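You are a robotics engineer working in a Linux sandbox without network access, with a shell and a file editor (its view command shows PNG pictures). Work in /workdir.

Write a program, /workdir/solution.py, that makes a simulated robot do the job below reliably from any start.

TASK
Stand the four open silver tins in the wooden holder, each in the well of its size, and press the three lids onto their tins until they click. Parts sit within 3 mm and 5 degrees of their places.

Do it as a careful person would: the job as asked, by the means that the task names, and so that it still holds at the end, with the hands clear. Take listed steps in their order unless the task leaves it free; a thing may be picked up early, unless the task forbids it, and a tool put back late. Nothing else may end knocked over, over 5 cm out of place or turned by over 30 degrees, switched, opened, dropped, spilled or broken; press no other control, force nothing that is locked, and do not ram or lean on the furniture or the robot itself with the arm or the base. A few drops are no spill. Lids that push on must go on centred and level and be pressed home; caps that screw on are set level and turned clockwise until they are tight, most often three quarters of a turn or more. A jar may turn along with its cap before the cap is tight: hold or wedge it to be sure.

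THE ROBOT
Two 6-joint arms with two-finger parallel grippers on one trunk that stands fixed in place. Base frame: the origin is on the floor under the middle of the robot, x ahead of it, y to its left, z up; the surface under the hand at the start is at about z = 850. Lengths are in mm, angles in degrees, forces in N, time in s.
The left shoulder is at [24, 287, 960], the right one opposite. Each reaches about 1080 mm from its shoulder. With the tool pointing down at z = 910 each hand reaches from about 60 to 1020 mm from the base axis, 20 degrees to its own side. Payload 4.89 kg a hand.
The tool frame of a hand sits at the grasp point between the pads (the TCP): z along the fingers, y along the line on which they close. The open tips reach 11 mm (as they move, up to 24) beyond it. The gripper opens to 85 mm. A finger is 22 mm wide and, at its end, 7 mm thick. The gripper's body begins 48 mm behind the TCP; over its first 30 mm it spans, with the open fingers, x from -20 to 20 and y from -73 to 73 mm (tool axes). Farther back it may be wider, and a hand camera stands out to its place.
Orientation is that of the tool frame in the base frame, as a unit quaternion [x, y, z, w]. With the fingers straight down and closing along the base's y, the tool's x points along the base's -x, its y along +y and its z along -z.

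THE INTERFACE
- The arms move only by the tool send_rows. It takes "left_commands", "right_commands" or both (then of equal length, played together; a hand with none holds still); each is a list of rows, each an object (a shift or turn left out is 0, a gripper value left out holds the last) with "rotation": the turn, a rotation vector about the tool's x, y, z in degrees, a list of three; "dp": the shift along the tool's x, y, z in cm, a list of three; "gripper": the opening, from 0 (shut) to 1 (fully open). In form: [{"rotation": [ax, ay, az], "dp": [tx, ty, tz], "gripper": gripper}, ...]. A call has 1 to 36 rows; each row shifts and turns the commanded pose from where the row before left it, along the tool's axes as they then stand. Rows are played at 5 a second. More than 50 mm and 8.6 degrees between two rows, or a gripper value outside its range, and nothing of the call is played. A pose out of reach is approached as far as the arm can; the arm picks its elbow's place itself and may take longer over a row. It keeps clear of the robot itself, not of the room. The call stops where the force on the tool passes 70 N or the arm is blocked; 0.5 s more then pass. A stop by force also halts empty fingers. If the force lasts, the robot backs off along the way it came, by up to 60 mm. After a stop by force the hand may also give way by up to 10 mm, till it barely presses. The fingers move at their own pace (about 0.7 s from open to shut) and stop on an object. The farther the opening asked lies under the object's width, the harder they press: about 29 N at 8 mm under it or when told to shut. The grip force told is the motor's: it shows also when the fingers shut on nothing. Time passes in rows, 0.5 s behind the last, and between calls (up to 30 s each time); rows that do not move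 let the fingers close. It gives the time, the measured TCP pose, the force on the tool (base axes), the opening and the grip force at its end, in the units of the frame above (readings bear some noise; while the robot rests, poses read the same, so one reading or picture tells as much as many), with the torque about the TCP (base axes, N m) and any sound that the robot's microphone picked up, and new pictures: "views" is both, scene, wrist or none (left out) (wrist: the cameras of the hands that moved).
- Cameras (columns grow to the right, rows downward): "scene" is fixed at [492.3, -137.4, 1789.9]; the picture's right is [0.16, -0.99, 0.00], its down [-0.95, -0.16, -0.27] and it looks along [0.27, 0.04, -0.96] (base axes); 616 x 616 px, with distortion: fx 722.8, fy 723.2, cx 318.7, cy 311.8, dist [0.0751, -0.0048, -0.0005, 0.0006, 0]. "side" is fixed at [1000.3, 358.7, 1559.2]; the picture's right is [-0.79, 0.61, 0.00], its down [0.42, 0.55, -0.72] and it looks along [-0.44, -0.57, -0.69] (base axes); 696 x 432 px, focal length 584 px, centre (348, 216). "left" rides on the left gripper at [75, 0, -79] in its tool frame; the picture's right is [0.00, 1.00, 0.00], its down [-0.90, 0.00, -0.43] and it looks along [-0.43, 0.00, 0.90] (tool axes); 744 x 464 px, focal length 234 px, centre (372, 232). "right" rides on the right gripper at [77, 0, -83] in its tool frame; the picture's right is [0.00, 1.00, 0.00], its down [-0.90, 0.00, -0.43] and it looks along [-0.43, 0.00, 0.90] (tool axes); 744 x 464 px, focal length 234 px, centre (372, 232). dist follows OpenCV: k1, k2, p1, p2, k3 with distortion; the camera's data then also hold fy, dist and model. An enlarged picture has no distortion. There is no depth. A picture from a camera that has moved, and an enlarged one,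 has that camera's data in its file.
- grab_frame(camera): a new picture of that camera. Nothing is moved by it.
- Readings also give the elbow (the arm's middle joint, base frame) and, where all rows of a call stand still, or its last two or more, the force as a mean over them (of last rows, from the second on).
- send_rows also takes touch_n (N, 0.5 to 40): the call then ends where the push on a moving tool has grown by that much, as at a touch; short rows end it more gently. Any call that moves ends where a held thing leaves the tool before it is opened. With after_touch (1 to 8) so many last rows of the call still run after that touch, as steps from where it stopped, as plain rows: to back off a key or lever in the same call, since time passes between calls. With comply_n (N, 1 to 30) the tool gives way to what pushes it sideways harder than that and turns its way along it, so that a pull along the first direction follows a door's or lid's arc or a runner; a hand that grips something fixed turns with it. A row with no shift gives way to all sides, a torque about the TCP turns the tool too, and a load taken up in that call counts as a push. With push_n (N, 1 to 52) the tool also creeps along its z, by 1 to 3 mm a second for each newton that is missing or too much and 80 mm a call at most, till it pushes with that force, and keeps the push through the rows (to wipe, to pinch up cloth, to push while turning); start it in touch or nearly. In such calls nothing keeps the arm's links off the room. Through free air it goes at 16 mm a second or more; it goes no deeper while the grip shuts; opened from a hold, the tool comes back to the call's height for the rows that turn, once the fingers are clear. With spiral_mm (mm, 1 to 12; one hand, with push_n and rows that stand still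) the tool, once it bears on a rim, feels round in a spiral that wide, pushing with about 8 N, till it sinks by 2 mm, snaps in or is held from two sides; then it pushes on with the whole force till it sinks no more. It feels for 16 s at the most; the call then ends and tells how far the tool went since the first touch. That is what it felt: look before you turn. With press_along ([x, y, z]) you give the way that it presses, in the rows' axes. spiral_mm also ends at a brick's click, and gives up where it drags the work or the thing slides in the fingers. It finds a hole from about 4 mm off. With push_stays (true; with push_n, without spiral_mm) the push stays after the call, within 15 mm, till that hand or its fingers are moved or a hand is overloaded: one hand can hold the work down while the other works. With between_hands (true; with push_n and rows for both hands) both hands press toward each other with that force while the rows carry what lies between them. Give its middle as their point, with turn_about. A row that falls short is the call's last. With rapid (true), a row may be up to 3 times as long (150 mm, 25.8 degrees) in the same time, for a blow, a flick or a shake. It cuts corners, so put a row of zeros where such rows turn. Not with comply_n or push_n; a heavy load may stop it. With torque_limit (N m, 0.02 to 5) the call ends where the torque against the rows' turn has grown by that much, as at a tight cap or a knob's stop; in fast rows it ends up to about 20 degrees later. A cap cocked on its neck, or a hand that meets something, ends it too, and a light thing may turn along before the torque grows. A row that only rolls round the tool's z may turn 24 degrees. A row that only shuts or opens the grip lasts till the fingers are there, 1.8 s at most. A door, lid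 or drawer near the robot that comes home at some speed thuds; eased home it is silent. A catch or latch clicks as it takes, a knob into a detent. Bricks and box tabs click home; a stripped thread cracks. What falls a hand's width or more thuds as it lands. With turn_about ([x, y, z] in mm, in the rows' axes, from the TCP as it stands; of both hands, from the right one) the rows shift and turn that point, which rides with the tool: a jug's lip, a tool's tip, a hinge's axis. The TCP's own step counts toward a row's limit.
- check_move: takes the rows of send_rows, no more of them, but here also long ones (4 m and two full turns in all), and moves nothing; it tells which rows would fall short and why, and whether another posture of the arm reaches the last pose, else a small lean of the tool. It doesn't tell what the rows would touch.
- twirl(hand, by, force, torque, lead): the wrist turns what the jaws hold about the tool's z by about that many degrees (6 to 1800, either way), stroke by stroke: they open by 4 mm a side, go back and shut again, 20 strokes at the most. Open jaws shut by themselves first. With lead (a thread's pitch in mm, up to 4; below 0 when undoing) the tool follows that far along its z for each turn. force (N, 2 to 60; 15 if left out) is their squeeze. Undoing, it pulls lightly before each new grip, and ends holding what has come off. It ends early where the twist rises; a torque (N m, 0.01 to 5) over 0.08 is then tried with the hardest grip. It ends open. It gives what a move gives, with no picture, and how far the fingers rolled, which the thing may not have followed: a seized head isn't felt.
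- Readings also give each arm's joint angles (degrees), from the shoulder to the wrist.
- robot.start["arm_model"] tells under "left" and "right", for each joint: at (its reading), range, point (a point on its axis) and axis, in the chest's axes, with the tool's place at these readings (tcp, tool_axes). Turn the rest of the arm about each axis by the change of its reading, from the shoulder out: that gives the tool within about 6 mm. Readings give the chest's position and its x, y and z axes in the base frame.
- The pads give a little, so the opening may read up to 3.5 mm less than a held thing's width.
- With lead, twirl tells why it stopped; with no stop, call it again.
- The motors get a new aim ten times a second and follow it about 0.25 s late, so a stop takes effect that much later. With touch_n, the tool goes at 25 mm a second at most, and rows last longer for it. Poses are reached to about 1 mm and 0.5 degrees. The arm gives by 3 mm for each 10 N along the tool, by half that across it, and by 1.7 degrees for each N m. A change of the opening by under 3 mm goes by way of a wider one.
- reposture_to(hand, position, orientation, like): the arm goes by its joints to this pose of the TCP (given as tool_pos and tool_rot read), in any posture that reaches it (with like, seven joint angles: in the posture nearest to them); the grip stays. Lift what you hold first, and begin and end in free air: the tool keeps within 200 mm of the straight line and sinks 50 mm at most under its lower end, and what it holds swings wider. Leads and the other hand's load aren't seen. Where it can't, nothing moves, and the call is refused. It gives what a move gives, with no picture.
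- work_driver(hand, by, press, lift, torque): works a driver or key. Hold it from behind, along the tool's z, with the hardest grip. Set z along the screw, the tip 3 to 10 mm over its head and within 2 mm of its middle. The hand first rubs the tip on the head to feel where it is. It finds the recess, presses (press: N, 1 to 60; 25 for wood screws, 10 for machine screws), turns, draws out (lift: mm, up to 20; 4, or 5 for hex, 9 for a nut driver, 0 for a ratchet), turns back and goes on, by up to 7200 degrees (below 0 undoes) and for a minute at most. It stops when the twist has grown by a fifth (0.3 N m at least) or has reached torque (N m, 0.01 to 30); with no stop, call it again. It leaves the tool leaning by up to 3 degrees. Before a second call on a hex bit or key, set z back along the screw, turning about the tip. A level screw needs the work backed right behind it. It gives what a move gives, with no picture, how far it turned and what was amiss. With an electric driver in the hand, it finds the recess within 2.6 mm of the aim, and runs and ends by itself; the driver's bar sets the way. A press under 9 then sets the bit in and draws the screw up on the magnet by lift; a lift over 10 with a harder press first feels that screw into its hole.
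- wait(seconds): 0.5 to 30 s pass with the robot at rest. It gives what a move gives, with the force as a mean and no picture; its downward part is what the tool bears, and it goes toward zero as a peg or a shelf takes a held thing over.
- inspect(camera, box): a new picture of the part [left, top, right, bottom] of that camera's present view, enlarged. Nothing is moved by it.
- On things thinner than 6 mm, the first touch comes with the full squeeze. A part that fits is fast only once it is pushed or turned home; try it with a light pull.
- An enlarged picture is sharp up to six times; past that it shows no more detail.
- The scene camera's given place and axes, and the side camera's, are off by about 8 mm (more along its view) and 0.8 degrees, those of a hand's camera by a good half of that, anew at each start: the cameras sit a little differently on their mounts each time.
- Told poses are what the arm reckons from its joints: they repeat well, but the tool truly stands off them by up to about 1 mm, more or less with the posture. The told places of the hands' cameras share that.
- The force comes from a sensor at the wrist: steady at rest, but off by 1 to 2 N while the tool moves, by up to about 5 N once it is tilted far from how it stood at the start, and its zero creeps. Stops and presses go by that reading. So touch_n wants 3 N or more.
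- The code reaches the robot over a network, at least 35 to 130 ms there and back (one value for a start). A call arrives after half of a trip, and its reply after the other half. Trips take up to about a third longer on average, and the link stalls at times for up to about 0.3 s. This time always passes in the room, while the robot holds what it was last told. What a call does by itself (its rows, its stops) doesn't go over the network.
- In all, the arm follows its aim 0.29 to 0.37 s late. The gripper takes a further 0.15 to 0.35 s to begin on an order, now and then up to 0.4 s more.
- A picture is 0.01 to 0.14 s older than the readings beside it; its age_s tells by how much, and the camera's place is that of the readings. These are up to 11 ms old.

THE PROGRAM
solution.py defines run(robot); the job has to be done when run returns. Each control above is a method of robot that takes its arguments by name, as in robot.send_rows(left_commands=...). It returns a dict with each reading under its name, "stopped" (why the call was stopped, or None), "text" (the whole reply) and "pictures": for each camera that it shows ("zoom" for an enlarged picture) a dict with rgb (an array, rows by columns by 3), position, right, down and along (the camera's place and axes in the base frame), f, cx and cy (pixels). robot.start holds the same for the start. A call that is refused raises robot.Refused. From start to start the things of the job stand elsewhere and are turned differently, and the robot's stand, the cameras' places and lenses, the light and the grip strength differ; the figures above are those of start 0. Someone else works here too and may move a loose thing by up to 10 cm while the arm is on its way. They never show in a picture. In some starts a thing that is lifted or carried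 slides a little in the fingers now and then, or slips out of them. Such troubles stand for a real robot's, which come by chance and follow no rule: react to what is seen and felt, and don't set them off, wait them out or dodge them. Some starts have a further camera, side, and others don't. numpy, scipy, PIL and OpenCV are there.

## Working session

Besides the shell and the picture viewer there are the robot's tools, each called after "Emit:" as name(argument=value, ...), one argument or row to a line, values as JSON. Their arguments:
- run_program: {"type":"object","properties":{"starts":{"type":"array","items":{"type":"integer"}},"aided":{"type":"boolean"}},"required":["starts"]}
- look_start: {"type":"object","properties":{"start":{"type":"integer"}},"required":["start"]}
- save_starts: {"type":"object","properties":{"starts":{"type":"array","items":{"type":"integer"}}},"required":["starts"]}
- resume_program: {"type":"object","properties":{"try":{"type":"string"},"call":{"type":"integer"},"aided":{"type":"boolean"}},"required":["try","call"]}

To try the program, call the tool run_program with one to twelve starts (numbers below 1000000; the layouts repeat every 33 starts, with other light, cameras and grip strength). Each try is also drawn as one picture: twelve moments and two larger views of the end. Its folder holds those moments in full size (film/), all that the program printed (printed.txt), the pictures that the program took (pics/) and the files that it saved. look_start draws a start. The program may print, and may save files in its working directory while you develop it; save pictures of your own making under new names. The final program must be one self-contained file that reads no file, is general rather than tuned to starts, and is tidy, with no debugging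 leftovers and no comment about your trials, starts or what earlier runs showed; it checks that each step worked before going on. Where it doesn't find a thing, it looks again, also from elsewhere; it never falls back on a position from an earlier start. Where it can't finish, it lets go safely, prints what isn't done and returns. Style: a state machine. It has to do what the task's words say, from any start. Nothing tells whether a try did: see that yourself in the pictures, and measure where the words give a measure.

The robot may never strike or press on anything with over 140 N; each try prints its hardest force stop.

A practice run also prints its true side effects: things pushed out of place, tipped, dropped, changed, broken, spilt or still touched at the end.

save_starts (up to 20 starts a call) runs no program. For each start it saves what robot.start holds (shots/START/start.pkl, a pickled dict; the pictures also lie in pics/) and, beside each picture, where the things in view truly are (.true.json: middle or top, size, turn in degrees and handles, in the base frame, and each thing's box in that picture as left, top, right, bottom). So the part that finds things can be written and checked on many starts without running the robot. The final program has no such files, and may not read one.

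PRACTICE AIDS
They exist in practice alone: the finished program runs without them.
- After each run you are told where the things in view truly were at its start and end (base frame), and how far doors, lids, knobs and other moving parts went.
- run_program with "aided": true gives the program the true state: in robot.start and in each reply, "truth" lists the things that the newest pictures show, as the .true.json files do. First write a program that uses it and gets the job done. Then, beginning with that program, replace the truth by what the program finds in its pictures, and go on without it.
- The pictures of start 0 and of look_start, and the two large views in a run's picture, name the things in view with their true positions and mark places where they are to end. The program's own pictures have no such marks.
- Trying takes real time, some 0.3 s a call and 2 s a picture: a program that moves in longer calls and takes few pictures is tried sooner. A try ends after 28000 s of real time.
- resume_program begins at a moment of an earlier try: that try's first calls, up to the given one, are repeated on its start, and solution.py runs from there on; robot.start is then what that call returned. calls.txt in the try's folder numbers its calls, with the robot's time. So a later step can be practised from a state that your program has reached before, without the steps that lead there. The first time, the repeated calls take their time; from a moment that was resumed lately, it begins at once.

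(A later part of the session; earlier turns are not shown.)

Emit:
run_program(
  starts=[42,12,0,9,25,26,27,28,30,31,32,17],
)

```text
start 42: the program ran to its end; ended at 453 s after 259 calls; force stops 0; side effects: none; picture: runs/016_start42/film.png
truly, at the start (base frame, mm): tiny silver tin middle [725.0, -258.0, 863.0], turned 94.0 degrees; small silver tin middle [930.0, -137.0, 873.0], turned 78.0 degrees; silver disc tin middle [842.0, -157.0, 871.0], turned 93.0 degrees; large silver tin middle [901.0, -246.0, 874.0], turned -108.0 degrees; tiny silver lid middle [717.0, -61.0, 855.0], turned -95.0 degrees; small silver lid middle [759.0, 8.0, 855.0], turned -104.0 degrees; large silver lid middle [727.0, 104.0, 855.0], turned -82.0 degrees; pick-up magnet middle [740.0, 170.0, 872.0], turned -90.0 degrees; kitchen scale tare button middle [764.0, 245.0, 869.0], slid to -0.0 (shut 0.0, open 2.0); kitchen scale middle [850.0, 300.0, 859.0], turned -90.0 degrees
truly, at the end (base frame, mm): tiny silver tin middle [840.0, 80.0, 874.0], turned 87.0 degrees; small silver tin middle [840.0, 9.0, 874.0], turned 89.0 degrees; silver disc tin middle [910.0, 81.0, 873.0], turned 126.0 degrees; large silver tin middle [912.0, 8.0, 876.0], turned -88.0 degrees; tiny silver lid middle [840.0, 80.0, 881.0], turned -84.0 degrees; small silver lid middle [840.0, 9.0, 881.0], turned -114.0 degrees; large silver lid middle [912.0, 8.0, 884.0], turned -32.0 degrees; cell tester spring contact middle [736.0, 505.0, 869.0], slid to -0.0 (shut 0.0, open 1.0); cell tester middle [769.0, 475.0, 862.0], turned -90.0 degrees; cell tester test button middle [790.0, 444.0, 876.0], slid to -0.0 (shut 0.0, open 5.0); aa battery middle [737.0, 600.0,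 857.0], turned -82.0 degrees; glass bowl middle [799.0, -384.0, 890.0], turned -90.0 degrees; small binder clip jaw middle [798.0, -389.0, 874.0], turned to -0.0 degrees (shut 0.0, open 38.0); small binder clip middle [798.0, -388.0, 872.0], turned -109.0 degrees; small binder clip lever middle [802.0, -394.0, 879.0], turned to -0.0 degrees (shut 0.0, open 160.0)
truly, parts that move: kitchen scale tare button slides from 0 (shut) to 2 (open) mm: -0 at the start, -0 to -0 on the way, -0 at the end; small binder clip jaw turns from 0 (shut) to 38 (open) degrees: -0 at the start, -0 to -0 on the way, -0 at the end; small binder clip lever turns from 0 (shut) to 160 (open) degrees: -0 at the start, -0 to -0 on the way, -0 at the end; small binder clip jaw turns from 0 (shut) to 38 (open) degrees: -0 at the start, -0 to -0 on the way, -0 at the end; small binder clip jaw turns from 0 (shut) to 38 (open) degrees: -0 at the start, -0 to -0 on the way, -0 at the end; cell tester spring contact slides from 0 (shut) to 1 (open) mm: -0 at the start, -0 to -0 on the way, -0 at the end; cell tester test button slides from 0 (shut) to 5 (open) mm: -0 at the start, -0 to -0 on the way, -0 at the end; small binder clip lever turns from 0 (shut) to 160 (open) degrees: -0 at the start, -0 to -0 on the way, -0 at the end
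pick (medium tin): the fingers hold something 0 mm wide
All four tins stand in their wells, and the lids are on. t 452.8

start 12: the program ran to its end; ended at 426 s after 241 calls; force stops 0; side effects: none; picture: runs/016_start12/film.png
truly, at the start (base frame, mm): tiny silver tin middle [712.0, -324.0, 863.0], turned -89.0 degrees; small silver tin middle [927.0, -219.0, 873.0], turned 33.0 degrees; silver disc tin middle [825.0, -190.0, 871.0], turned -90.0 degrees; large silver tin middle [892.0, -298.0, 874.0], turned -46.0 degrees; tiny silver lid middle [740.0, -105.0, 855.0], turned -90.0 degrees; small silver lid middle [726.0, -46.0, 855.0], turned 147.0 degrees; large silver lid middle [756.0, 37.0, 855.0], turned -88.0 degrees; glass bowl middle [779.0, -424.0, 890.0], turned -93.0 degrees; small binder clip jaw middle [778.0, -429.0, 874.0], turned to -0.0 degrees (shut 0.0, open 38.0); small binder clip lever middle [782.0, -434.0, 879.0], turned to -0.0 degrees (shut 0.0, open 160.0); pick-up magnet middle [740.0, 120.0, 872.0], turned -90.0 degrees; small binder clip middle [778.0, -428.0, 872.0], turned -112.0 degrees; small binder clip lever middle [782.0, -434.0, 876.0], turned to -0.0 degrees (shut 0.0, open 160.0); small binder clip jaw middle [798.0, -438.0, 879.0], turned to -0.0 degrees (shut 0.0, open 38.0); small binder clip middle [798.0, -438.0, 877.0], turned 74.0 degrees; kitchen scale tare button middle [764.0, 195.0, 869.0], slid to -0.0 (shut 0.0, open 2.0)
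truly, at the end (base frame, mm): tiny silver tin middle [840.0, 32.0, 874.0], turned -83.0 degrees; small silver tin middle [839.0, -40.0, 874.0], turned 53.0 degrees; silver disc tin middle [911.0, 33.0, 873.0], turned -70.0 degrees; large silver tin middle [911.0, -39.0, 876.0], turned -26.0 degrees; tiny silver lid middle [840.0, 32.0, 881.0], turned -70.0 degrees; small silver lid middle [839.0, -40.0, 881.0], turned 147.0 degrees; large silver lid middle [911.0, -39.0, 884.0], turned -28.0 degrees; aa battery middle [737.0, 550.0, 857.0], turned -82.0 degrees; glass bowl middle [779.0, -424.0, 890.0], turned -93.0 degrees; small binder clip jaw middle [778.0, -429.0, 874.0], turned to -0.0 degrees (shut 0.0, open 38.0); small binder clip middle [778.0, -428.0, 872.0], turned -112.0 degrees; small binder clip lever middle [782.0, -434.0, 879.0], turned to -0.0 degrees (shut 0.0, open 160.0); cell tester middle [769.0, 425.0, 862.0], turned -90.0 degrees; small binder clip lever middle [782.0, -434.0, 876.0], turned to -0.0 degrees (shut 0.0, open 160.0); cell tester test button middle [790.0, 394.0, 876.0], slid to -0.0 (shut 0.0, open 5.0); small binder clip jaw middle [798.0, -438.0, 879.0], turned to -0.0 degrees (shut 0.0, open 38.0)
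truly, parts that move: small binder clip jaw turns from 0 (shut) to 38 (open) degrees: -0 at the start, -0 to -0 on the way, -0 at the end; small binder clip lever turns from 0 (shut) to 160 (open) degrees: -0 at the start, -0 to -0 on the way, -0 at the end; small binder clip lever turns from 0 (shut) to 160 (open) degrees: -0 at the start, -0 to -0 on the way, -0 at the end; small binder clip jaw turns from 0 (shut) to 38 (open) degrees: -0 at the start, -0 to -0 on the way, -0 at the end; kitchen scale tare button slides from 0 (shut) to 2 (open) mm: -0 at the start, -0 to -0 on the way, -0 at the end; small binder clip jaw turns from 0 (shut) to 38 (open) degrees: -0 at the start, -0 to -0 on the way, -0 at the end; cell tester test button slides from 0 (shut) to 5 (open) mm: -0 at the start, -0 to -0 on the way, -0 at the end; small binder clip lever turns from 0 (shut) to 160 (open) degrees: -0 at the start, -0 to -0 on the way, -0 at the end
All four tins stand in their wells, and the lids are on. t 426.0

start 0: the program ran to its end; ended at 525 s after 310 calls; force stops 0; side effects: none; picture: runs/016_start0/film.png
truly, at the start (base frame, mm): tiny silver tin middle [720.0, -320.0, 866.0], turned -80.0 degrees; small silver tin middle [909.0, -203.0, 873.0], turned -95.0 degrees; silver disc tin middle [806.0, -186.0, 871.0], turned 37.0 degrees; large silver tin middle [869.0, -288.0, 874.0], turned -28.0 degrees; tiny silver lid middle [740.0, -105.0, 855.0], turned -90.0 degrees; small silver lid middle [743.0, -39.0, 855.0], turned -75.0 degrees; large silver lid middle [746.0, 45.0, 855.0], turned -108.0 degrees; glass bowl middle [768.0, -410.0, 890.0], turned -95.0 degrees; small binder clip lever middle [771.0, -420.0,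 879.0], turned to -0.0 degrees (shut 0.0, open 160.0); small binder clip lever middle [771.0, -420.0, 876.0], turned to -0.0 degrees (shut 0.0, open 160.0); small binder clip jaw middle [767.0, -414.0, 874.0], turned to -0.0 degrees (shut 0.0, open 38.0); small binder clip middle [766.0, -414.0, 872.0], turned -115.0 degrees; small binder clip jaw middle [787.0, -425.0, 879.0], turned to -0.0 degrees (shut 0.0, open 38.0); small binder clip middle [787.0, -425.0, 877.0], turned 71.0 degrees; pick-up magnet middle [740.0, 120.0, 872.0], turned -90.0 degrees; kitchen scale tare button middle [764.0, 195.0, 869.0], slid to -0.0 (shut 0.0, open 2.0)
truly, at the end (base frame, mm): tiny silver tin middle [840.0, 31.0, 874.0], turned -58.0 degrees; small silver tin middle [840.0, -41.0, 874.0], turned -86.0 degrees; silver disc tin middle [910.0, 31.0, 873.0], turned 68.0 degrees; large silver tin middle [911.0, -41.0, 876.0], turned -39.0 degrees; tiny silver lid middle [840.0, 31.0, 881.0], turned -40.0 degrees; small silver lid middle [840.0, -41.0, 881.0], turned -85.0 degrees; large silver lid middle [911.0, -41.0, 884.0], turned -115.0 degrees; glass bowl middle [768.0, -410.0, 890.0], turned -95.0 degrees; small binder clip jaw middle [767.0, -414.0, 874.0], turned to -0.0 degrees (shut 0.0, open 38.0); small binder clip lever middle [771.0, -420.0, 879.0], turned to -0.0 degrees (shut 0.0, open 160.0); small binder clip middle [766.0, -414.0, 872.0], turned -115.0 degrees; small binder clip lever middle [771.0, -420.0, 876.0], turned to -0.0 degrees (shut 0.0, open 160.0); aa battery middle [737.0, 550.0, 857.0], turned -82.0 degrees; cell tester middle [769.0, 425.0, 862.0], turned -90.0 degrees; small binder clip jaw middle [787.0, -425.0, 879.0], turned to -0.0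 degrees (shut 0.0, open 38.0); small binder clip middle [787.0, -425.0, 877.0], turned 71.0 degrees
truly, parts that move: small binder clip lever turns from 0 (shut) to 160 (open) degrees: -0 at the start, -0 to -0 on the way, -0 at the end; small binder clip lever turns from 0 (shut) to 160 (open) degrees: -0 at the start, -0 to -0 on the way, -0 at the end; small binder clip jaw turns from 0 (shut) to 38 (open) degrees: -0 at the start, -0 to -0 on the way, -0 at the end; small binder clip jaw turns from 0 (shut) to 38 (open) degrees: -0 at the start, -0 to -0 on the way, -0 at the end; kitchen scale tare button slides from 0 (shut) to 2 (open) mm: -0 at the start, -0 to -0 on the way, -0 at the end; small binder clip jaw turns from 0 (shut) to 38 (open) degrees: -0 at the start, -0 to -0 on the way, -0 at the end; small binder clip lever turns from 0 (shut) to 160 (open) degrees: -0 at the start, -0 to -0 on the way, -0 at the end; blue binder clip jaw turns from 0 (shut) to 38 (open) degrees: -0 at the start, -0 to -0 on the way, -0 at the end
pick (large tin): the large tin isn't where it was expected
seat (tiny tin): it slipped out of the fingers
All four tins stand in their wells, and the lids are on. t 524.6

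start 9: the program ran to its end; ended at 473 s after 257 calls; force stops 0; side effects: none; picture: runs/016_start9/film.png
truly, at the start (base frame, mm): tiny silver tin middle [725.0, -258.0, 863.0], turned 94.0 degrees; small silver tin middle [930.0, -137.0, 873.0], turned 78.0 degrees; silver disc tin middle [842.0, -157.0, 871.0], turned 93.0 degrees; large silver tin middle [901.0, -246.0, 874.0], turned -108.0 degrees; tiny silver lid middle [717.0, -61.0, 855.0], turned -95.0 degrees; small silver lid middle [759.0, 8.0, 855.0], turned -104.0 degrees; large silver lid middle [727.0, 104.0, 855.0], turned -82.0 degrees; glass bowl middle [799.0, -384.0, 890.0], turned -90.0 degrees; small binder clip jaw middle [798.0, -389.0, 874.0], turned to -0.0 degrees (shut 0.0, open 38.0); pick-up magnet middle [740.0, 170.0, 872.0], turned -90.0 degrees; small binder clip lever middle [802.0, -394.0, 879.0], turned to -0.0 degrees (shut 0.0, open 160.0); small binder clip middle [798.0, -388.0, 872.0], turned -109.0 degrees; small binder clip lever middle [802.0, -393.0, 876.0], turned to -0.0 degrees (shut 0.0, open 160.0)
truly, at the end (base frame, mm): tiny silver tin middle [840.0, 80.0, 874.0], turned 78.0 degrees; small silver tin middle [840.0, 9.0, 874.0], turned 97.0 degrees; silver disc tin middle [911.0, 79.0, 873.0], turned 63.0 degrees; large silver tin middle [910.0, 9.0, 876.0], turned -87.0 degrees; tiny silver lid middle [840.0, 80.0, 881.0], turned -125.0 degrees; small silver lid middle [840.0, 9.0, 881.0], turned -75.0 degrees; large silver lid middle [910.0, 9.0, 884.0], turned -11.0 degrees; cell tester middle [769.0, 475.0, 862.0], turned -90.0 degrees; aa battery middle [737.0, 600.0, 857.0], turned -82.0 degrees; glass bowl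 middle [799.0, -384.0, 890.0], turned -90.0 degrees; small binder clip jaw middle [798.0, -389.0, 874.0], turned to -0.0 degrees (shut 0.0, open 38.0); small binder clip middle [798.0, -388.0, 872.0], turned -109.0 degrees; small binder clip lever middle [802.0, -394.0, 879.0], turned to -0.0 degrees (shut 0.0, open 160.0); small binder clip lever middle [802.0, -393.0, 876.0], turned to -0.0 degrees (shut 0.0, open 160.0)
truly, parts that move: small binder clip jaw turns from 0 (shut) to 38 (open) degrees: -0 at the start, -0 to -0 on the way, -0 at the end; small binder clip lever turns from 0 (shut) to 160 (open) degrees: -0 at the start, -0 to -0 on the way, -0 at the end; small binder clip lever turns from 0 (shut) to 160 (open) degrees: -0 at the start, -0 to -0 on the way, -0 at the end; small binder clip jaw turns from 0 (shut) to 38 (open) degrees: -0 at the start, -0 to -0 on the way, -0 at the end; small binder clip jaw turns from 0 (shut) to 38 (open) degrees: -0 at the start, -0 to -0 on the way, -0 at the end; kitchen scale tare button slides from 0 (shut) to 2 (open) mm: -0 at the start, -0 to -0 on the way, -0 at the end; cell tester test button slides from 0 (shut) to 5 (open) mm: -0 at the start, -0 to -0 on the way, -0 at the end; small binder clip lever turns from 0 (shut) to 160 (open) degrees: -0 at the start, -0 to -0 on the way, -0 at the end
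seat (medium tin): it slipped out of the fingers
recover (medium tin): the left arm was stopped on its way
All four tins stand in their wells, and the lids are on. t 473.2

start 25: the program ran to its end; ended at 382 s after 211 calls; force stops 0; side effects: none; picture: runs/016_start25/film.png
truly, at the start (base frame, mm): tiny silver tin middle [764.0, -215.0, 873.0], turned -67.0 degrees; small silver tin middle [852.0, -139.0, 873.0], turned 35.0 degrees; silver disc tin middle [760.0, -103.0, 871.0], turned 71.0 degrees; large silver tin middle [857.0, -227.0, 874.0], turned 114.0 degrees; tiny silver lid middle [690.0, -5.0, 855.0], turned -90.0 degrees; small silver lid middle [685.0, 53.0, 855.0], turned -52.0 degrees; large silver lid middle [692.0, 127.0, 855.0], turned -101.0 degrees; pick-up magnet middle [690.0, 220.0, 872.0], turned -90.0 degrees; kitchen scale tare button middle [714.0, 295.0, 869.0], slid to -0.0 (shut 0.0, open 2.0); glass bowl middle [749.0, -334.0, 890.0], turned -90.0 degrees; small binder clip lever middle [752.0, -344.0, 879.0], turned to -0.0 degrees (shut 0.0, open 160.0); small binder clip jaw middle [748.0, -339.0, 874.0], turned to -0.0 degrees (shut 0.0, open 38.0); small binder clip lever middle [752.0, -344.0, 876.0], turned to -0.0 degrees (shut 0.0, open 160.0); small binder clip middle [748.0, -339.0, 872.0], turned -109.0 degrees; small binder clip jaw middle [769.0, -348.0, 879.0], turned to -0.0 degrees (shut 0.0, open 38.0); small binder clip middle [769.0, -348.0, 877.0], turned 77.0 degrees
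truly, at the end (base frame, mm): tiny silver tin middle [790.0, 130.0, 874.0], turned -37.0 degrees; small silver tin middle [790.0, 58.0, 874.0], turned 55.0 degrees; silver disc tin middle [861.0, 132.0, 873.0], turned 51.0 degrees; large silver tin middle [863.0, 59.0, 876.0], turned 135.0 degrees; tiny silver lid middle [790.0, 130.0, 881.0], turned -70.0 degrees; small silver lid middle [790.0, 58.0, 881.0], turned -32.0 degrees; large silver lid middle [863.0, 59.0, 884.0], turned -111.0 degrees; cell tester test button middle [740.0, 494.0, 876.0], slid to -0.0 (shut 0.0, open 5.0); cell tester middle [719.0, 525.0, 862.0], turned -90.0 degrees; kitchen scale tare button middle [714.0, 295.0, 869.0], slid to -0.0 (shut 0.0, open 2.0); glass bowl middle [749.0, -334.0, 890.0], turned -90.0 degrees; small binder clip lever middle [752.0, -344.0, 879.0], turned to -0.0 degrees (shut 0.0, open 160.0); small binder clip jaw middle [748.0, -339.0, 874.0], turned to -0.0 degrees (shut 0.0, open 38.0); small binder clip middle [748.0, -339.0, 872.0], turned -109.0 degrees; small binder clip lever middle [752.0, -344.0, 876.0], turned to -0.0 degrees (shut 0.0, open 160.0); pick-up magnet middle [690.0, 220.0, 872.0], turned -90.0 degrees
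truly, parts that move: kitchen scale tare button slides from 0 (shut) to 2 (open) mm: -0 at the start, -0 to -0 on the way, -0 at the end; small binder clip lever turns from 0 (shut) to 160 (open) degrees: -0 at the start, -0 to -0 on the way, -0 at the end; small binder clip jaw turns from 0 (shut) to 38 (open) degrees: -0 at the start, -0 to -0 on the way, -0 at the end; small binder clip lever turns from 0 (shut) to 160 (open) degrees: -0 at the start, -0 to -0 on the way, -0 at the end; small binder clip jaw turns from 0 (shut) to 38 (open) degrees: -0 at the start, -0 to -0 on the way, -0 at the end; cell tester test button slides from 0 (shut) to 5 (open) mm: -0 at the start, -0 to -0 on the way, -0 at the end; small binder clip lever turns from 0 (shut) to 160 (open) degrees: -0 at the start, -0 to -0 on the way, -0 at the end; small binder clip jaw turns from 0 (shut) to 38 (open) degrees: -0 at the start, -0 to -0 on the way, -0 at the end
All four tins stand in their wells, and the lids are on. t 381.4

start 26: the program ran to its end; ended at 459 s after 249 calls; force stops 0; side effects: none; picture: runs/016_start26/film.png
truly, at the start (base frame, mm): tiny silver tin middle [670.0, -250.0, 863.0], turned 90.0 degrees; small silver tin middle [886.0, -183.0, 873.0], turned -98.0 degrees; silver disc tin middle [761.0, -159.0, 871.0], turned 43.0 degrees; large silver tin middle [855.0, -292.0, 874.0], turned -117.0 degrees; tiny silver lid middle [682.0, -38.0, 855.0], turned 69.0 degrees; small silver lid middle [677.0, 22.0, 855.0], turned -43.0 degrees; large silver lid middle [698.0, 107.0, 855.0], turned -94.0 degrees; pick-up magnet middle [690.0, 170.0, 872.0], turned -90.0 degrees; kitchen scale tare button middle [714.0, 245.0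, 869.0], slid to -0.0 (shut 0.0, open 2.0); kitchen scale middle [800.0, 300.0, 859.0], turned -90.0 degrees; wooden disc holder middle [825.0, 45.0, 861.0], turned -90.0 degrees; cell tester test button middle [740.0, 444.0, 876.0], slid to -0.0 (shut 0.0, open 5.0); cell tester middle [719.0, 475.0, 862.0], turned -90.0 degrees; glass bowl middle [749.0, -384.0, 890.0], turned -90.0 degrees; cell tester spring contact middle [686.0, 505.0, 869.0], slid to -0.0 (shut 0.0, open 1.0); blue binder clip jaw middle [933.0, 140.0, 856.0], turned to -0.0 degrees (shut 0.0, open 38.0)
truly, at the end (base frame, mm): tiny silver tin middle [790.0, 81.0, 874.0], turned -174.0 degrees; small silver tin middle [790.0, 9.0, 874.0], turned -87.0 degrees; silver disc tin middle [862.0, 80.0, 873.0], turned 7.0 degrees; large silver tin middle [860.0, 8.0, 876.0], turned -97.0 degrees; tiny silver lid middle [790.0, 81.0, 881.0], turned 89.0 degrees; small silver lid middle [790.0, 9.0, 881.0], turned -43.0 degrees; large silver lid middle [860.0, 8.0, 884.0], turned -44.0 degrees; cell tester spring contact middle [686.0, 505.0, 869.0], slid to -0.0 (shut 0.0, open 1.0); cell tester middle [719.0, 475.0, 862.0], turned -90.0 degrees; cell tester test button middle [740.0, 444.0, 876.0], slid to -0.0 (shut 0.0, open 5.0); glass bowl middle [749.0, -384.0, 890.0], turned -90.0 degrees; small binder clip jaw middle [748.0, -389.0, 874.0], turned to -0.0 degrees (shut 0.0, open 38.0); small binder clip lever middle [752.0, -394.0, 879.0], turned to -0.0 degrees (shut 0.0, open 160.0); aa battery middle [687.0, 600.0, 857.0], turned -82.0 degrees; small binder clip middle [748.0, -389.0, 872.0], turned -109.0 degrees; small binder clip lever middle [752.0, -394.0, 876.0], turned to -0.0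 degrees (shut 0.0, open 160.0)
truly, parts that move: kitchen scale tare button slides from 0 (shut) to 2 (open) mm: -0 at the start, -0 to -0 on the way, -0 at the end; cell tester test button slides from 0 (shut) to 5 (open) mm: -0 at the start, -0 to -0 on the way, -0 at the end; cell tester spring contact slides from 0 (shut) to 1 (open) mm: -0 at the start, -0 to -0 on the way, -0 at the end; blue binder clip jaw turns from 0 (shut) to 38 (open) degrees: -0 at the start, -0 to -0 on the way, -0 at the end; small binder clip jaw turns from 0 (shut) to 38 (open) degrees: -0 at the start, -0 to -0 on the way, -0 at the end; small binder clip lever turns from 0 (shut) to 160 (open) degrees: -0 at the start, -0 to -0 on the way, -0 at the end; small binder clip lever turns from 0 (shut) to 160 (open) degrees: -0 at the start, -0 to -0 on the way, -0 at the end; small binder clip lever turns from 0 (shut) to 160 (open) degrees: -0 at the start, -0 to -0 on the way, -0 at the end
pick (medium tin): the medium tin isn't where it was expected
All four tins stand in their wells, and the lids are on. t 459.2

start 27: the program ran to its end; ended at 348 s after 224 calls; force stops 0; side effects: none; picture: runs/016_start27/film.png
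truly, at the start (base frame, mm): tiny silver tin middle [727.0, -252.0, 873.0], turned 93.0 degrees; small silver tin middle [843.0, -229.0, 873.0], turned -124.0 degrees; silver disc tin middle [783.0, -228.0, 871.0], turned -92.0 degrees; large silver tin middle [828.0, -316.0, 874.0], turned -92.0 degrees; tiny silver lid middle [683.0, -103.0, 855.0], turned -85.0 degrees; small silver lid middle [687.0, -34.0, 855.0], turned -84.0 degrees; large silver lid middle [691.0, 37.0, 855.0], turned -97.0 degrees; pick-up magnet middle [690.0, 120.0, 872.0], turned -90.0 degrees; kitchen scale tare button middle [714.0, 195.0, 869.0], slid to -0.0 (shut 0.0, open 2.0); glass bowl middle [738.0, -432.0, 890.0], turned -92.0 degrees; small binder clip lever middle [741.0, -442.0, 879.0], turned to -0.0 degrees (shut 0.0, open 160.0); small binder clip jaw middle [736.0, -437.0, 874.0], turned to -0.0 degrees (shut 0.0, open 38.0); small binder clip middle [736.0, -437.0, 872.0], turned -111.0 degrees; small binder clip lever middle [740.0, -442.0, 876.0], turned to -0.0 degrees (shut 0.0, open 160.0); kitchen scale middle [800.0, 250.0, 859.0], turned -90.0 degrees; small binder clip jaw middle [757.0, -446.0, 879.0], turned to -0.0 degrees (shut 0.0, open 38.0)
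truly, at the end (base frame, mm): tiny silver tin middle [790.0, 30.0, 874.0], turned 114.0 degrees; small silver tin middle [790.0, -41.0, 874.0], turned -157.0 degrees; silver disc tin middle [861.0, 30.0, 873.0], turned -62.0 degrees; large silver tin middle [862.0, -42.0, 876.0], turned -73.0 degrees; tiny silver lid middle [790.0, 30.0, 881.0], turned -114.0 degrees; small silver lid middle [790.0, -41.0, 881.0], turned -85.0 degrees; large silver lid middle [862.0, -42.0, 884.0], turned -127.0 degrees; aa battery middle [687.0, 550.0, 857.0], turned -82.0 degrees; glass bowl middle [738.0, -432.0, 890.0], turned -92.0 degrees; cell tester middle [719.0, 425.0, 862.0], turned -90.0 degrees; small binder clip jaw middle [736.0, -437.0, 874.0], turned to -0.0 degrees (shut 0.0, open 38.0); small binder clip lever middle [741.0, -442.0, 879.0], turned to -0.0 degrees (shut 0.0, open 160.0); small binder clip middle [736.0, -437.0, 872.0], turned -111.0 degrees; small binder clip lever middle [740.0, -442.0, 876.0], turned to -0.0 degrees (shut 0.0, open 160.0); cell tester test button middle [740.0, 394.0, 876.0], slid to -0.0 (shut 0.0, open 5.0); small binder clip jaw middle [757.0, -446.0, 879.0], turned to -0.0 degrees (shut 0.0, open 38.0)
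truly, parts that move: kitchen scale tare button slides from 0 (shut) to 2 (open) mm: -0 at the start, -0 to -0 on the way, -0 at the end; small binder clip lever turns from 0 (shut) to 160 (open) degrees: -0 at the start, -0 to -0 on the way, -0 at the end; small binder clip jaw turns from 0 (shut) to 38 (open) degrees: -0 at the start, -0 to -0 on the way, -0 at the end; small binder clip lever turns from 0 (shut) to 160 (open) degrees: -0 at the start, -0 to -0 on the way, -0 at the end; small binder clip jaw turns from 0 (shut) to 38 (open) degrees: -0 at the start, -0 to -0 on the way, -0 at the end; cell tester test button slides from 0 (shut) to 5 (open) mm: -0 at the start, -0 to -0 on the way, -0 at the end; small binder clip jaw turns from 0 (shut) to 38 (open) degrees: -0 at the start, -0 to -0 on the way, -0 at the end; small binder clip lever turns from 0 (shut) to 160 (open) degrees: -0 at the start, -0 to -0 on the way, -0 at the end
pick (small tin): the fingers hold something 0 mm wide
All four tins stand in their wells, and the lids are on. t 347.9

start 28: the program ran to its end; ended at 366 s after 213 calls; force stops 0; side effects: none; picture: runs/016_start28/film.png
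truly, at the start (base frame, mm): tiny silver tin middle [778.0, -175.0, 873.0], turned 85.0 degrees; small silver tin middle [919.0, -163.0, 873.0], turned -92.0 degrees; silver disc tin middle [851.0, -159.0, 871.0], turned -142.0 degrees; large silver tin middle [893.0, -326.0, 874.0], turned -86.0 degrees; tiny silver lid middle [717.0, -37.0, 855.0], turned -44.0 degrees; small silver lid middle [755.0, 20.0, 855.0], turned -91.0 degrees; large silver lid middle [744.0, 99.0, 855.0], turned -107.0 degrees; pick-up magnet middle [740.0, 170.0, 872.0], turned -90.0 degrees; kitchen scale tare button middle [764.0, 245.0, 869.0], slid to -0.0 (shut 0.0, open 2.0); cell tester test button middle [790.0, 444.0, 876.0], slid to -0.0 (shut 0.0, open 5.0); kitchen scale middle [850.0, 300.0, 859.0], turned -90.0 degrees; cell tester middle [769.0, 475.0, 862.0], turned -90.0 degrees; glass bowl middle [791.0, -378.0, 890.0], turned -92.0 degrees
truly, at the end (base frame, mm): tiny silver tin middle [840.0, 80.0, 874.0], turned 94.0 degrees; small silver tin middle [840.0, 9.0, 874.0], turned -82.0 degrees; silver disc tin middle [911.0, 80.0, 873.0], turned -172.0 degrees; large silver tin middle [911.0, 8.0, 876.0], turned -66.0 degrees; tiny silver lid middle [840.0, 80.0, 881.0], turned -73.0 degrees; small silver lid middle [840.0, 9.0, 881.0], turned -101.0 degrees; large silver lid middle [911.0, 8.0, 884.0], turned -87.0 degrees; cell tester middle [769.0, 475.0, 862.0], turned -90.0 degrees; glass bowl middle [791.0, -378.0, 890.0], turned -92.0 degrees; cell tester test button middle [790.0, 444.0, 876.0], slid to -0.0 (shut 0.0, open 5.0); aa battery middle [737.0, 600.0, 857.0], turned -82.0 degrees; small binder clip jaw middle [789.0, -383.0, 874.0], turned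 to -0.0 degrees (shut 0.0, open 38.0); small binder clip lever middle [794.0, -388.0, 879.0], turned to -0.0 degrees (shut 0.0, open 160.0); small binder clip jaw middle [810.0, -392.0, 879.0], turned to -0.0 degrees (shut 0.0, open 38.0)
truly, parts that move: kitchen scale tare button slides from 0 (shut) to 2 (open) mm: -0 at the start, -0 to -0 on the way, -0 at the end; cell tester test button slides from 0 (shut) to 5 (open) mm: -0 at the start, -0 to -0 on the way, -0 at the end; small binder clip jaw turns from 0 (shut) to 38 (open) degrees: -0 at the start, -0 to -0 on the way, -0 at the end; small binder clip lever turns from 0 (shut) to 160 (open) degrees: -0 at the start, -0 to -0 on the way, -0 at the end; small binder clip jaw turns from 0 (shut) to 38 (open) degrees: -0 at the start, -0 to -0 on the way, -0 at the end; bend of the ribbon cable turns from -80 (shut) to 80 (open) degrees: 0 at the start, 0 to 0 on the way, 0 at the end; small binder clip lever turns from 0 (shut) to 160 (open) degrees: -0 at the start, -0 to -0 on the way, -0 at the end; small binder clip lever turns from 0 (shut) to 160 (open) degrees: -0 at the start, -0 to -0 on the way, -0 at the end
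All four tins stand in their wells, and the lids are on. t 366.0

start 30: the program ran to its end; ended at 363 s after 212 calls; force stops 0; side effects: none; picture: runs/016_start30/film.png
truly, at the start (base frame, mm): tiny silver tin middle [770.0, -123.0, 873.0], turned 88.0 degrees; small silver tin middle [942.0, -101.0, 873.0], turned -164.0 degrees; silver disc tin middle [834.0, -101.0, 871.0], turned -35.0 degrees; large silver tin middle [885.0, -215.0, 874.0], turned -90.0 degrees; tiny silver lid middle [715.0, 0.0, 855.0], turned -86.0 degrees; small silver lid middle [730.0, 59.0, 855.0], turned -91.0 degrees; large silver lid middle [725.0, 145.0, 855.0], turned -64.0 degrees; glass bowl middle [799.0, -334.0, 890.0], turned -90.0 degrees; small binder clip jaw middle [798.0, -339.0, 874.0], turned to -0.0 degrees (shut 0.0, open 38.0); small binder clip lever middle [802.0, -344.0, 879.0], turned to -0.0 degrees (shut 0.0, open 160.0); small binder clip middle [798.0, -339.0, 872.0], turned -109.0 degrees; small binder clip lever middle [802.0, -344.0, 876.0], turned to -0.0 degrees (shut 0.0, open 160.0); small binder clip jaw middle [819.0, -348.0, 879.0], turned to -0.0 degrees (shut 0.0, open 38.0); small binder clip middle [819.0, -348.0, 877.0], turned 77.0 degrees; pick-up magnet middle [740.0, 220.0, 872.0], turned -90.0 degrees; kitchen scale tare button middle [764.0, 295.0, 869.0], slid to -0.0 (shut 0.0, open 2.0)
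truly, at the end (base frame, mm): tiny silver tin middle [840.0, 131.0, 874.0], turned 108.0 degrees; small silver tin middle [840.0, 58.0, 874.0], turned -150.0 degrees; silver disc tin middle [911.0, 130.0, 873.0], turned -66.0 degrees; large silver tin middle [911.0, 58.0, 876.0], turned -80.0 degrees; tiny silver lid middle [840.0, 131.0, 881.0], turned -78.0 degrees; small silver lid middle [840.0, 58.0, 881.0], turned -91.0 degrees; large silver lid middle [911.0, 58.0, 884.0], turned -116.0 degrees; cell tester middle [769.0, 525.0, 862.0], turned -90.0 degrees; kitchen scale tare button middle [764.0, 295.0, 869.0], slid to -0.0 (shut 0.0, open 2.0); cell tester test button middle [790.0, 494.0, 876.0], slid to -0.0 (shut 0.0, open 5.0); glass bowl middle [799.0, -334.0, 890.0], turned -90.0 degrees; pick-up magnet middle [740.0, 220.0, 872.0], turned -90.0 degrees; small binder clip lever middle [802.0, -344.0, 879.0], turned to -0.0 degrees (shut 0.0, open 160.0); small binder clip jaw middle [798.0, -339.0, 874.0], turned to -0.0 degrees (shut 0.0, open 38.0)
truly, parts that move: small binder clip jaw turns from 0 (shut) to 38 (open) degrees: -0 at the start, -0 to -0 on the way, -0 at the end; small binder clip lever turns from 0 (shut) to 160 (open) degrees: -0 at the start, -0 to -0 on the way, -0 at the end; small binder clip lever turns from 0 (shut) to 160 (open) degrees: -0 at the start, -0 to -0 on the way, -0 at the end; small binder clip jaw turns from 0 (shut) to 38 (open) degrees: -0 at the start, -0 to -0 on the way, -0 at the end; kitchen scale tare button slides from 0 (shut) to 2 (open) mm: -0 at the start, -0 to -0 on the way, -0 at the end; cell tester test button slides from 0 (shut) to 5 (open) mm: -0 at the start, -0 to -0 on the way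, -0 at the end; small binder clip lever turns from 0 (shut) to 160 (open) degrees: -0 at the start, -0 to -0 on the way, -0 at the end; small binder clip jaw turns from 0 (shut) to 38 (open) degrees: -0 at the start, -0 to -0 on the way, -0 at the end
All four tins stand in their wells, and the lids are on. t 362.8

start 31: the program ran to its end; ended at 398 s after 234 calls; force stops 0; side effects: none; picture: runs/016_start31/film.png
truly, at the start (base frame, mm): tiny silver tin middle [796.0, -241.0, 873.0], turned -141.0 degrees; small silver tin middle [896.0, -92.0, 873.0], turned -179.0 degrees; silver disc tin middle [837.0, -128.0, 871.0], turned -90.0 degrees; large silver tin middle [916.0, -246.0, 874.0], turned -160.0 degrees; tiny silver lid middle [723.0, -2.0, 855.0], turned -102.0 degrees; small silver lid middle [739.0, 68.0, 855.0], turned -76.0 degrees; large silver lid middle [734.0, 141.0, 855.0], turned -176.0 degrees; pick-up magnet middle [740.0, 220.0, 872.0], turned -90.0 degrees; kitchen scale tare button middle [764.0, 295.0, 869.0], slid to -0.0 (shut 0.0, open 2.0)
truly, at the end (base frame, mm): tiny silver tin middle [839.0, 127.0, 874.0], turned -41.0 degrees; small silver tin middle [837.0, 55.0, 874.0], turned -170.0 degrees; silver disc tin middle [909.0, 126.0, 873.0], turned -111.0 degrees; large silver tin middle [908.0, 54.0, 876.0], turned -143.0 degrees; tiny silver lid middle [839.0, 127.0, 881.0], turned -83.0 degrees; small silver lid middle [837.0, 55.0, 881.0], turned -65.0 degrees; large silver lid middle [908.0, 54.0, 884.0], turned -176.0 degrees; kitchen scale tare button middle [764.0, 295.0, 869.0], slid to -0.0 (shut 0.0, open 2.0); cell tester middle [769.0, 525.0, 862.0], turned -90.0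 degrees; cell tester test button middle [790.0, 494.0, 876.0], slid to -0.0 (shut 0.0, open 5.0); glass bowl middle [799.0, -334.0, 890.0], turned -90.0 degrees; pick-up magnet middle [740.0, 220.0, 872.0], turned -90.0 degrees; small binder clip jaw middle [798.0, -339.0, 874.0], turned to -0.0 degrees (shut 0.0, open 38.0); small binder clip middle [798.0, -339.0, 872.0], turned -109.0 degrees
truly, parts that move: kitchen scale tare button slides from 0 (shut) to 2 (open) mm: -0 at the start, -0 to -0 on the way, -0 at the end; small binder clip jaw turns from 0 (shut) to 38 (open) degrees: -0 at the start, -0 to -0 on the way, -0 at the end; small binder clip jaw turns from 0 (shut) to 38 (open) degrees: -0 at the start, -0 to -0 on the way, -0 at the end; small binder clip jaw turns from 0 (shut) to 38 (open) degrees: -0 at the start, -0 to -0 on the way, -0 at the end; cell tester test button slides from 0 (shut) to 5 (open) mm: -0 at the start, -0 to -0 on the way, -0 at the end; bend of the ribbon cable turns from -80 (shut) to 80 (open) degrees: 0 at the start, 0 to 0 on the way, 0 at the end; bend of the ribbon cable turns from -80 (shut) to 80 (open) degrees: 0 at the start, 0 to 0 on the way, 0 at the end; small binder clip lever turns from 0 (shut) to 160 (open) degrees: -0 at the start, -0 to -0 on the way, -0 at the end
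verify (small tin): it isn't at its place
verify (large lid): it isn't at its place
All four tins stand in their wells, and the lids are on. t 398.1

start 32: the program ran to its end; ended at 419 s after 246 calls; force stops 0; side effects: none; picture: runs/016_start32/film.png
truly, at the start (base frame, mm): tiny silver tin middle [765.0, -83.0, 873.0], turned -93.0 degrees; small silver tin middle [902.0, -51.0, 873.0], turned 117.0 degrees; silver disc tin middle [837.0, -78.0, 871.0], turned -90.0 degrees; large silver tin middle [911.0, -224.0, 874.0], turned -64.0 degrees; tiny silver lid middle [717.0, 37.0, 855.0], turned -90.0 degrees; small silver lid middle [725.0, 108.0, 855.0], turned -60.0 degrees; large silver lid middle [753.0, 201.0, 855.0], turned -84.0 degrees; glass bowl middle [799.0, -284.0, 890.0], turned -90.0 degrees; small binder clip jaw middle [798.0, -289.0, 874.0], turned to -0.0 degrees (shut 0.0, open 38.0); small binder clip lever middle [802.0, -294.0, 879.0], turned to -0.0 degrees (shut 0.0, open 160.0); small binder clip middle [798.0, -289.0, 872.0], turned -109.0 degrees; small binder clip lever middle [802.0, -294.0, 876.0], turned to -0.0 degrees (shut 0.0, open 160.0); pick-up magnet middle [740.0, 270.0, 872.0], turned -90.0 degrees; small binder clip jaw middle [819.0, -298.0, 879.0], turned to -0.0 degrees (shut 0.0, open 38.0); small binder clip middle [819.0, -298.0, 877.0], turned 77.0 degrees; kitchen scale tare button middle [764.0, 345.0, 869.0], slid to -0.0 (shut 0.0, open 2.0)
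truly, at the end (base frame, mm): tiny silver tin middle [840.0, 180.0, 874.0], turned -71.0 degrees; small silver tin middle [840.0, 109.0, 874.0], turned 128.0 degrees; silver disc tin middle [911.0, 181.0, 873.0], turned -29.0 degrees; large silver tin middle [912.0, 108.0, 876.0], turned -26.0 degrees; tiny silver lid middle [840.0, 180.0, 881.0], turned -80.0 degrees; small silver lid middle [840.0, 109.0, 881.0], turned -40.0 degrees; large silver lid middle [912.0, 108.0, 884.0], turned -44.0 degrees; kitchen scale tare button middle [764.0, 345.0, 869.0], slid to -0.0 (shut 0.0, open 2.0); pick-up magnet middle [740.0, 270.0, 872.0], turned -90.0 degrees; cell tester test button middle [790.0, 544.0, 876.0], slid to -0.0 (shut 0.0, open 5.0); cell tester middle [769.0, 575.0, 862.0], turned -90.0 degrees
truly, parts that move: small binder clip jaw turns from 0 (shut) to 38 (open) degrees: -0 at the start, -0 to -0 on the way, -0 at the end; small binder clip lever turns from 0 (shut) to 160 (open) degrees: -0 at the start, -0 to -0 on the way, -0 at the end; small binder clip lever turns from 0 (shut) to 160 (open) degrees: -0 at the start, -0 to -0 on the way, -0 at the end; small binder clip jaw turns from 0 (shut) to 38 (open) degrees: -0 at the start, -0 to -0 on the way, -0 at the end; kitchen scale tare button slides from 0 (shut) to 2 (open) mm: -0 at the start, -0 to -0 on the way, -0 at the end; cell tester test button slides from 0 (shut) to 5 (open) mm: -0 at the start, -0 to -0 on the way, -0 at the end; bend of the ribbon cable turns from -80 (shut) to 80 (open) degrees: 0 at the start, 0 to 0 on the way, 0 at the end; small binder clip lever turns from 0 (shut) to 160 (open) degrees: -0 at the start, -0 to -0 on the way, -0 at the end
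seat (large tin): it slipped out of the fingers
All four tins stand in their wells, and the lids are on. t 418.8

start 17: the program ran to its end; ended at 438 s after 247 calls; force stops 0; side effects: none; picture: runs/016_start17/film.png
truly, at the start (base frame, mm): tiny silver tin middle [674.0, -142.0, 863.0], turned -85.0 degrees; small silver tin middle [852.0, -18.0, 873.0], turned 83.0 degrees; silver disc tin middle [787.0, -28.0, 871.0], turned -90.0 degrees; large silver tin middle [835.0, -115.0, 874.0], turned -90.0 degrees; tiny silver lid middle [687.0, 100.0, 855.0], turned -109.0 degrees; small silver lid middle [700.0, 164.0, 855.0], turned -151.0 degrees; large silver lid middle [689.0, 245.0, 855.0], turned -124.0 degrees; pick-up magnet middle [690.0, 320.0, 872.0], turned -90.0 degrees; kitchen scale tare button middle [714.0, 395.0, 869.0], slid to -0.0 (shut 0.0, open 2.0); glass bowl middle [749.0, -234.0, 890.0], turned -90.0 degrees; small binder clip jaw middle [748.0, -239.0, 874.0], turned to -0.0 degrees (shut 0.0, open 38.0); small binder clip lever middle [752.0, -244.0, 879.0], turned to -0.0 degrees (shut 0.0, open 160.0); small binder clip middle [748.0, -239.0, 872.0], turned -109.0 degrees; small binder clip lever middle [752.0, -244.0, 876.0], turned to -0.0 degrees (shut 0.0, open 160.0); small binder clip jaw middle [769.0, -248.0, 879.0], turned to -0.0 degrees (shut 0.0, open 38.0); small binder clip middle [769.0, -248.0, 877.0], turned 77.0 degrees
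truly, at the end (base frame, mm): tiny silver tin middle [790.0, 230.0, 874.0], turned -90.0 degrees; small silver tin middle [790.0, 159.0, 874.0], turned 93.0 degrees; silver disc tin middle [861.0, 231.0, 873.0], turned -110.0 degrees; large silver tin middle [863.0, 158.0, 876.0], turned -43.0 degrees; tiny silver lid middle [790.0, 230.0, 881.0], turned -29.0 degrees; small silver lid middle [790.0, 159.0, 881.0], turned -161.0 degrees; large silver lid middle [863.0, 158.0, 884.0], turned 177.0 degrees; pick-up magnet middle [690.0, 320.0, 872.0], turned -90.0 degrees; kitchen scale tare button middle [714.0, 395.0, 869.0], slid to -0.0 (shut 0.0, open 2.0); foam screen wiper middle [730.0, -570.0, 865.0]; cell tester spring contact middle [686.0, 655.0, 869.0], slid to -0.0 (shut 0.0, open 1.0); cell tester test button middle [740.0, 594.0, 876.0], slid to -0.0 (shut 0.0, open 5.0); usb stick middle [700.0, -650.0, 854.0], turned -65.0 degrees; cell tester middle [719.0, 625.0, 862.0], turned -90.0 degrees; glass bowl middle [749.0, -234.0, 890.0], turned -90.0 degrees; small binder clip lever middle [752.0, -244.0, 879.0], turned to -0.0 degrees (shut 0.0, open 160.0)
truly, parts that move: kitchen scale tare button slides from 0 (shut) to 2 (open) mm: -0 at the start, -0 to -0 on the way, -0 at the end; small binder clip jaw turns from 0 (shut) to 38 (open) degrees: -0 at the start, -0 to -0 on the way, -0 at the end; small binder clip lever turns from 0 (shut) to 160 (open) degrees: -0 at the start, -0 to -0 on the way, -0 at the end; small binder clip lever turns from 0 (shut) to 160 (open) degrees: -0 at the start, -0 to -0 on the way, -0 at the end; small binder clip jaw turns from 0 (shut) to 38 (open) degrees: -0 at the start, -0 to -0 on the way, -0 at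 the end; cell tester test button slides from 0 (shut) to 5 (open) mm: -0 at the start, -0 to -0 on the way, -0 at the end; cell tester spring contact slides from 0 (shut) to 1 (open) mm: -0 at the start, -0 to -0 on the way, -0 at the end; small binder clip lever turns from 0 (shut) to 160 (open) degrees: -0 at the start, -0 to -0 on the way, -0 at the end
pick (large tin): the large tin isn't where it was expected
All four tins stand in their wells, and the lids are on. t 437.9
```

```bash
cd /workdir && cat exp/sh.sh; cat src/dev.py; ls runs/016_start9 runs/016_start31
```

```text
#!/bin/bash
# compact log
grep -v '^   look\|== choose\|== locate' runs/$1/dev.txt | sed "s/np.float64//g; s/array//g; s/stopped in row/stop/; s/ (right hand)//; s/ (left hand)//; s/the force on the tool change.*\[\]/touch/; s/  */ /g; s/'//g" | awk '{ if ($1=="scene") print substr($0,1,'${2:-0}'); else print substr($0,1,200)}' | grep -v '^$'


# ---- development logger
import pickle as _pk, traceback as _tb
np.set_printoptions(precision=1, suppress=True, linewidth=200)
_LOG=[]; _J=[None]; _TR={}
def _wrap_state(name):
    f=getattr(Job,name)
    def g(self):
        _J[0]=self; self._state=name
        print(f'== {name} {self.kind} t={getattr(self.robot,"_t",0)} n={getattr(self.robot,"_n",0)}')
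        return f(self)
    setattr(Job,name,g)
for _s in State:
    if _s is not State.DONE: _wrap_state(_s.name.lower())
_look=Arm.look
def _look2(self,target,extent):
    v=_look(self,target,extent); pic=self._pic
    _LOG.append(dict(state=_J[0]._state,kind=str(_J[0].kind),hand=self.name,jpg=cv2.imencode('.png',pic['rgb'])[1],f=pic['f'],cx=pic['cx'],cy=pic['cy'],origin=v.origin,axes=v.axes,tint=self.table_tint,position=self.position,rotation=self.rotation,width=self.width,target=target,extent=extent,truth=dict(_TR),held=self.held and (self.held.centre,self.held.axis)))
    print('   look',len(_LOG)-1,self.name,self.position)
    return v
Arm.look=_look2
_picture=Arm.picture
def _picture2(self,*a):
    self._pic=_picture(self,*a); return self._pic
Arm.picture=_picture2
_cal=Arm.calibrate
def _cal2(self):
    try: _cal(self); print('   cal',self.name,self.camera_at-CAMERA_AT,np.degrees(Rotation.from_matrix(CAMERA_AXES.T@self.camera_axes).as_rotvec()).round(2).tolist(),round(self.table_tint,2))
    except Setback as e: print('   cal failed',e); raise
    finally:
        pic=self._pic; _LOG.append(dict(state='cal',kind='',hand=self.name,jpg=cv2.imencode('.png',pic['rgb'])[1],f=pic['f'],cx=pic['cx'],cy=pic['cy']))
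Arm.calibrate=_cal2
_fd=fit_disc
_tk=Arm.take
def _tk2(self,part,grasp):
    if part.centre[2]>1000: print('   handover',part.centre,'tilt %.1f'%part.tilt)
    _tk(self,part,grasp)
Arm.take=_tk2
def fit_disc(views,centre,radius,spans,*a,**k):
    d=_fd(views,centre,radius,spans,*a,**k)
    if len(views)==1: print('   disc',d and (d.centre-centre,'r %.2f/%.2f sh %.2f'%(d.radius,radius,d.share),d.centre))
    return d
_fh=fit_holder
def fit_holder(views,holder,spans):
    h=_fh(views,holder,spans); print('   holder',h and (h.centre,round(h.yaw,2))); return h
_pm=plan_move
def plan_move(arms,part,goal,obs):
    p=_pm(arms,part,goal,obs); print('   plan',part.centre,'tilt %.0f brg %.0f'%(part.tilt,bearing(part.axis)),p and (p.arm.name,p.grasp.position,round(float(p.grasp.yaw)),round(float(p.grasp.lean)),p.release.position,round(float(p.release.yaw)),round(float(p.release.lean)),p.route.name,round(float(p.cost),1))); return p
_up=Scene.update
def _up2(self,views):
    _up(self,views); print('   scene',[(str(k),p.centre.round().astype(int).tolist(),round(p.tilt),round(float(p.misfit),1)) for k,p in self.parts().items()],'n',len(self.sightings),'bowls',[b[:2].tolist() for b in self.bowls])
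Scene.update=_up2
_sp=study_part
def study_part(views,wanted,kinds,place):
    p=_sp(views,wanted,kinds,place); print('   study',place,p and (str(p.kind),p.centre,round(p.tilt),round(bearing(p.axis)),round(float(p.misfit),2))); return p
_rp=Arm.rim_patterns
def _rp2(self,shifts,tilts):
    p=_rp(self,shifts,tilts)
    if len(tilts)>1:
        c=p@_J[0].rim_pattern; print('   grip','zero %.2f'%c[0,len(shifts)//2],[(t,round(float(x.max()),2),shifts[x.argmax()][::2].tolist()) for t,x in zip(tilts.tolist(),c)][:3])
    return p
Arm.rim_patterns=_rp2
_START={'arm_model': {'left': {'point': [[60.0, 420.0, 0.0]]}, 'right': {'point': [[60.0, -420.0, 0.0]]}}, 'chest position': [0.0, 0.0, 960.0]}
class _Robot:
    def __init__(s,r):
        if 'arm_model' not in r.start or 'right' not in r.start.get('pictures',{}) or 'left' not in r.start['pictures']:
            r.start.update(_START); r.start['pictures']={h:dict(rgb=np.zeros((464,744,3)),f=234.) for h in('left','right')}
        s._r=r; s._n=0; s._t=0; s.start=r.start; s.Refused=r.Refused; s._note(r.start)
    def _note(s,res):
        for t in res.get('truth') or []: _TR[t['name']]=t
        s._t=res.get('clock',s._t)
    def inspect(s,**k):
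        s._n+=1; res=s._r.inspect(**k); s._note(res); return res
    def send_rows(s,**k):
        s._n+=1; res=s._r.send_rows(**k); s._note(res); h='left' if 'left_commands' in k else 'right'
        rows=k[h+'_commands']; ex={a:b for a,b in k.items() if not a.endswith('commands') and a!='press_along'}
        if ex or res['stopped'] or res.get('heard') or 'dp' not in rows[0]:
            print('   call',s._n,h,ex,res[h+'_tool_pos'],'F',res[h+'_ft_force'],'w',res[h+'_width'],res.get('heard') or '',(res['stopped'] or '')[:60],[v for a,v in res.items() if 'went' in a])
        return res
_run=run
def run(robot):
    import io,contextlib,sys
    buf=io.StringIO(); r=_Robot(robot)
    try:
        with contextlib.redirect_stdout(buf): _run(r)
    except Exception: buf.write(_tb.format_exc())
    finally:
        _pk.dump(_LOG,open('log.pkl','wb')); open('dev.txt','w').write(buf.getvalue())
        print('\n'.join(l[:160] for l in buf.getvalue().split('\n') if l and not l.startswith(('==','   ')))[-700:],'t',r._t)
runs/016_start31:
calls.txt
dev.txt
film
film.png
log.pkl
pics
printed.txt
solution.py

runs/016_start9:
calls.txt
dev.txt
film
film.png
log.pkl
pics
printed.txt
solution.py
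```

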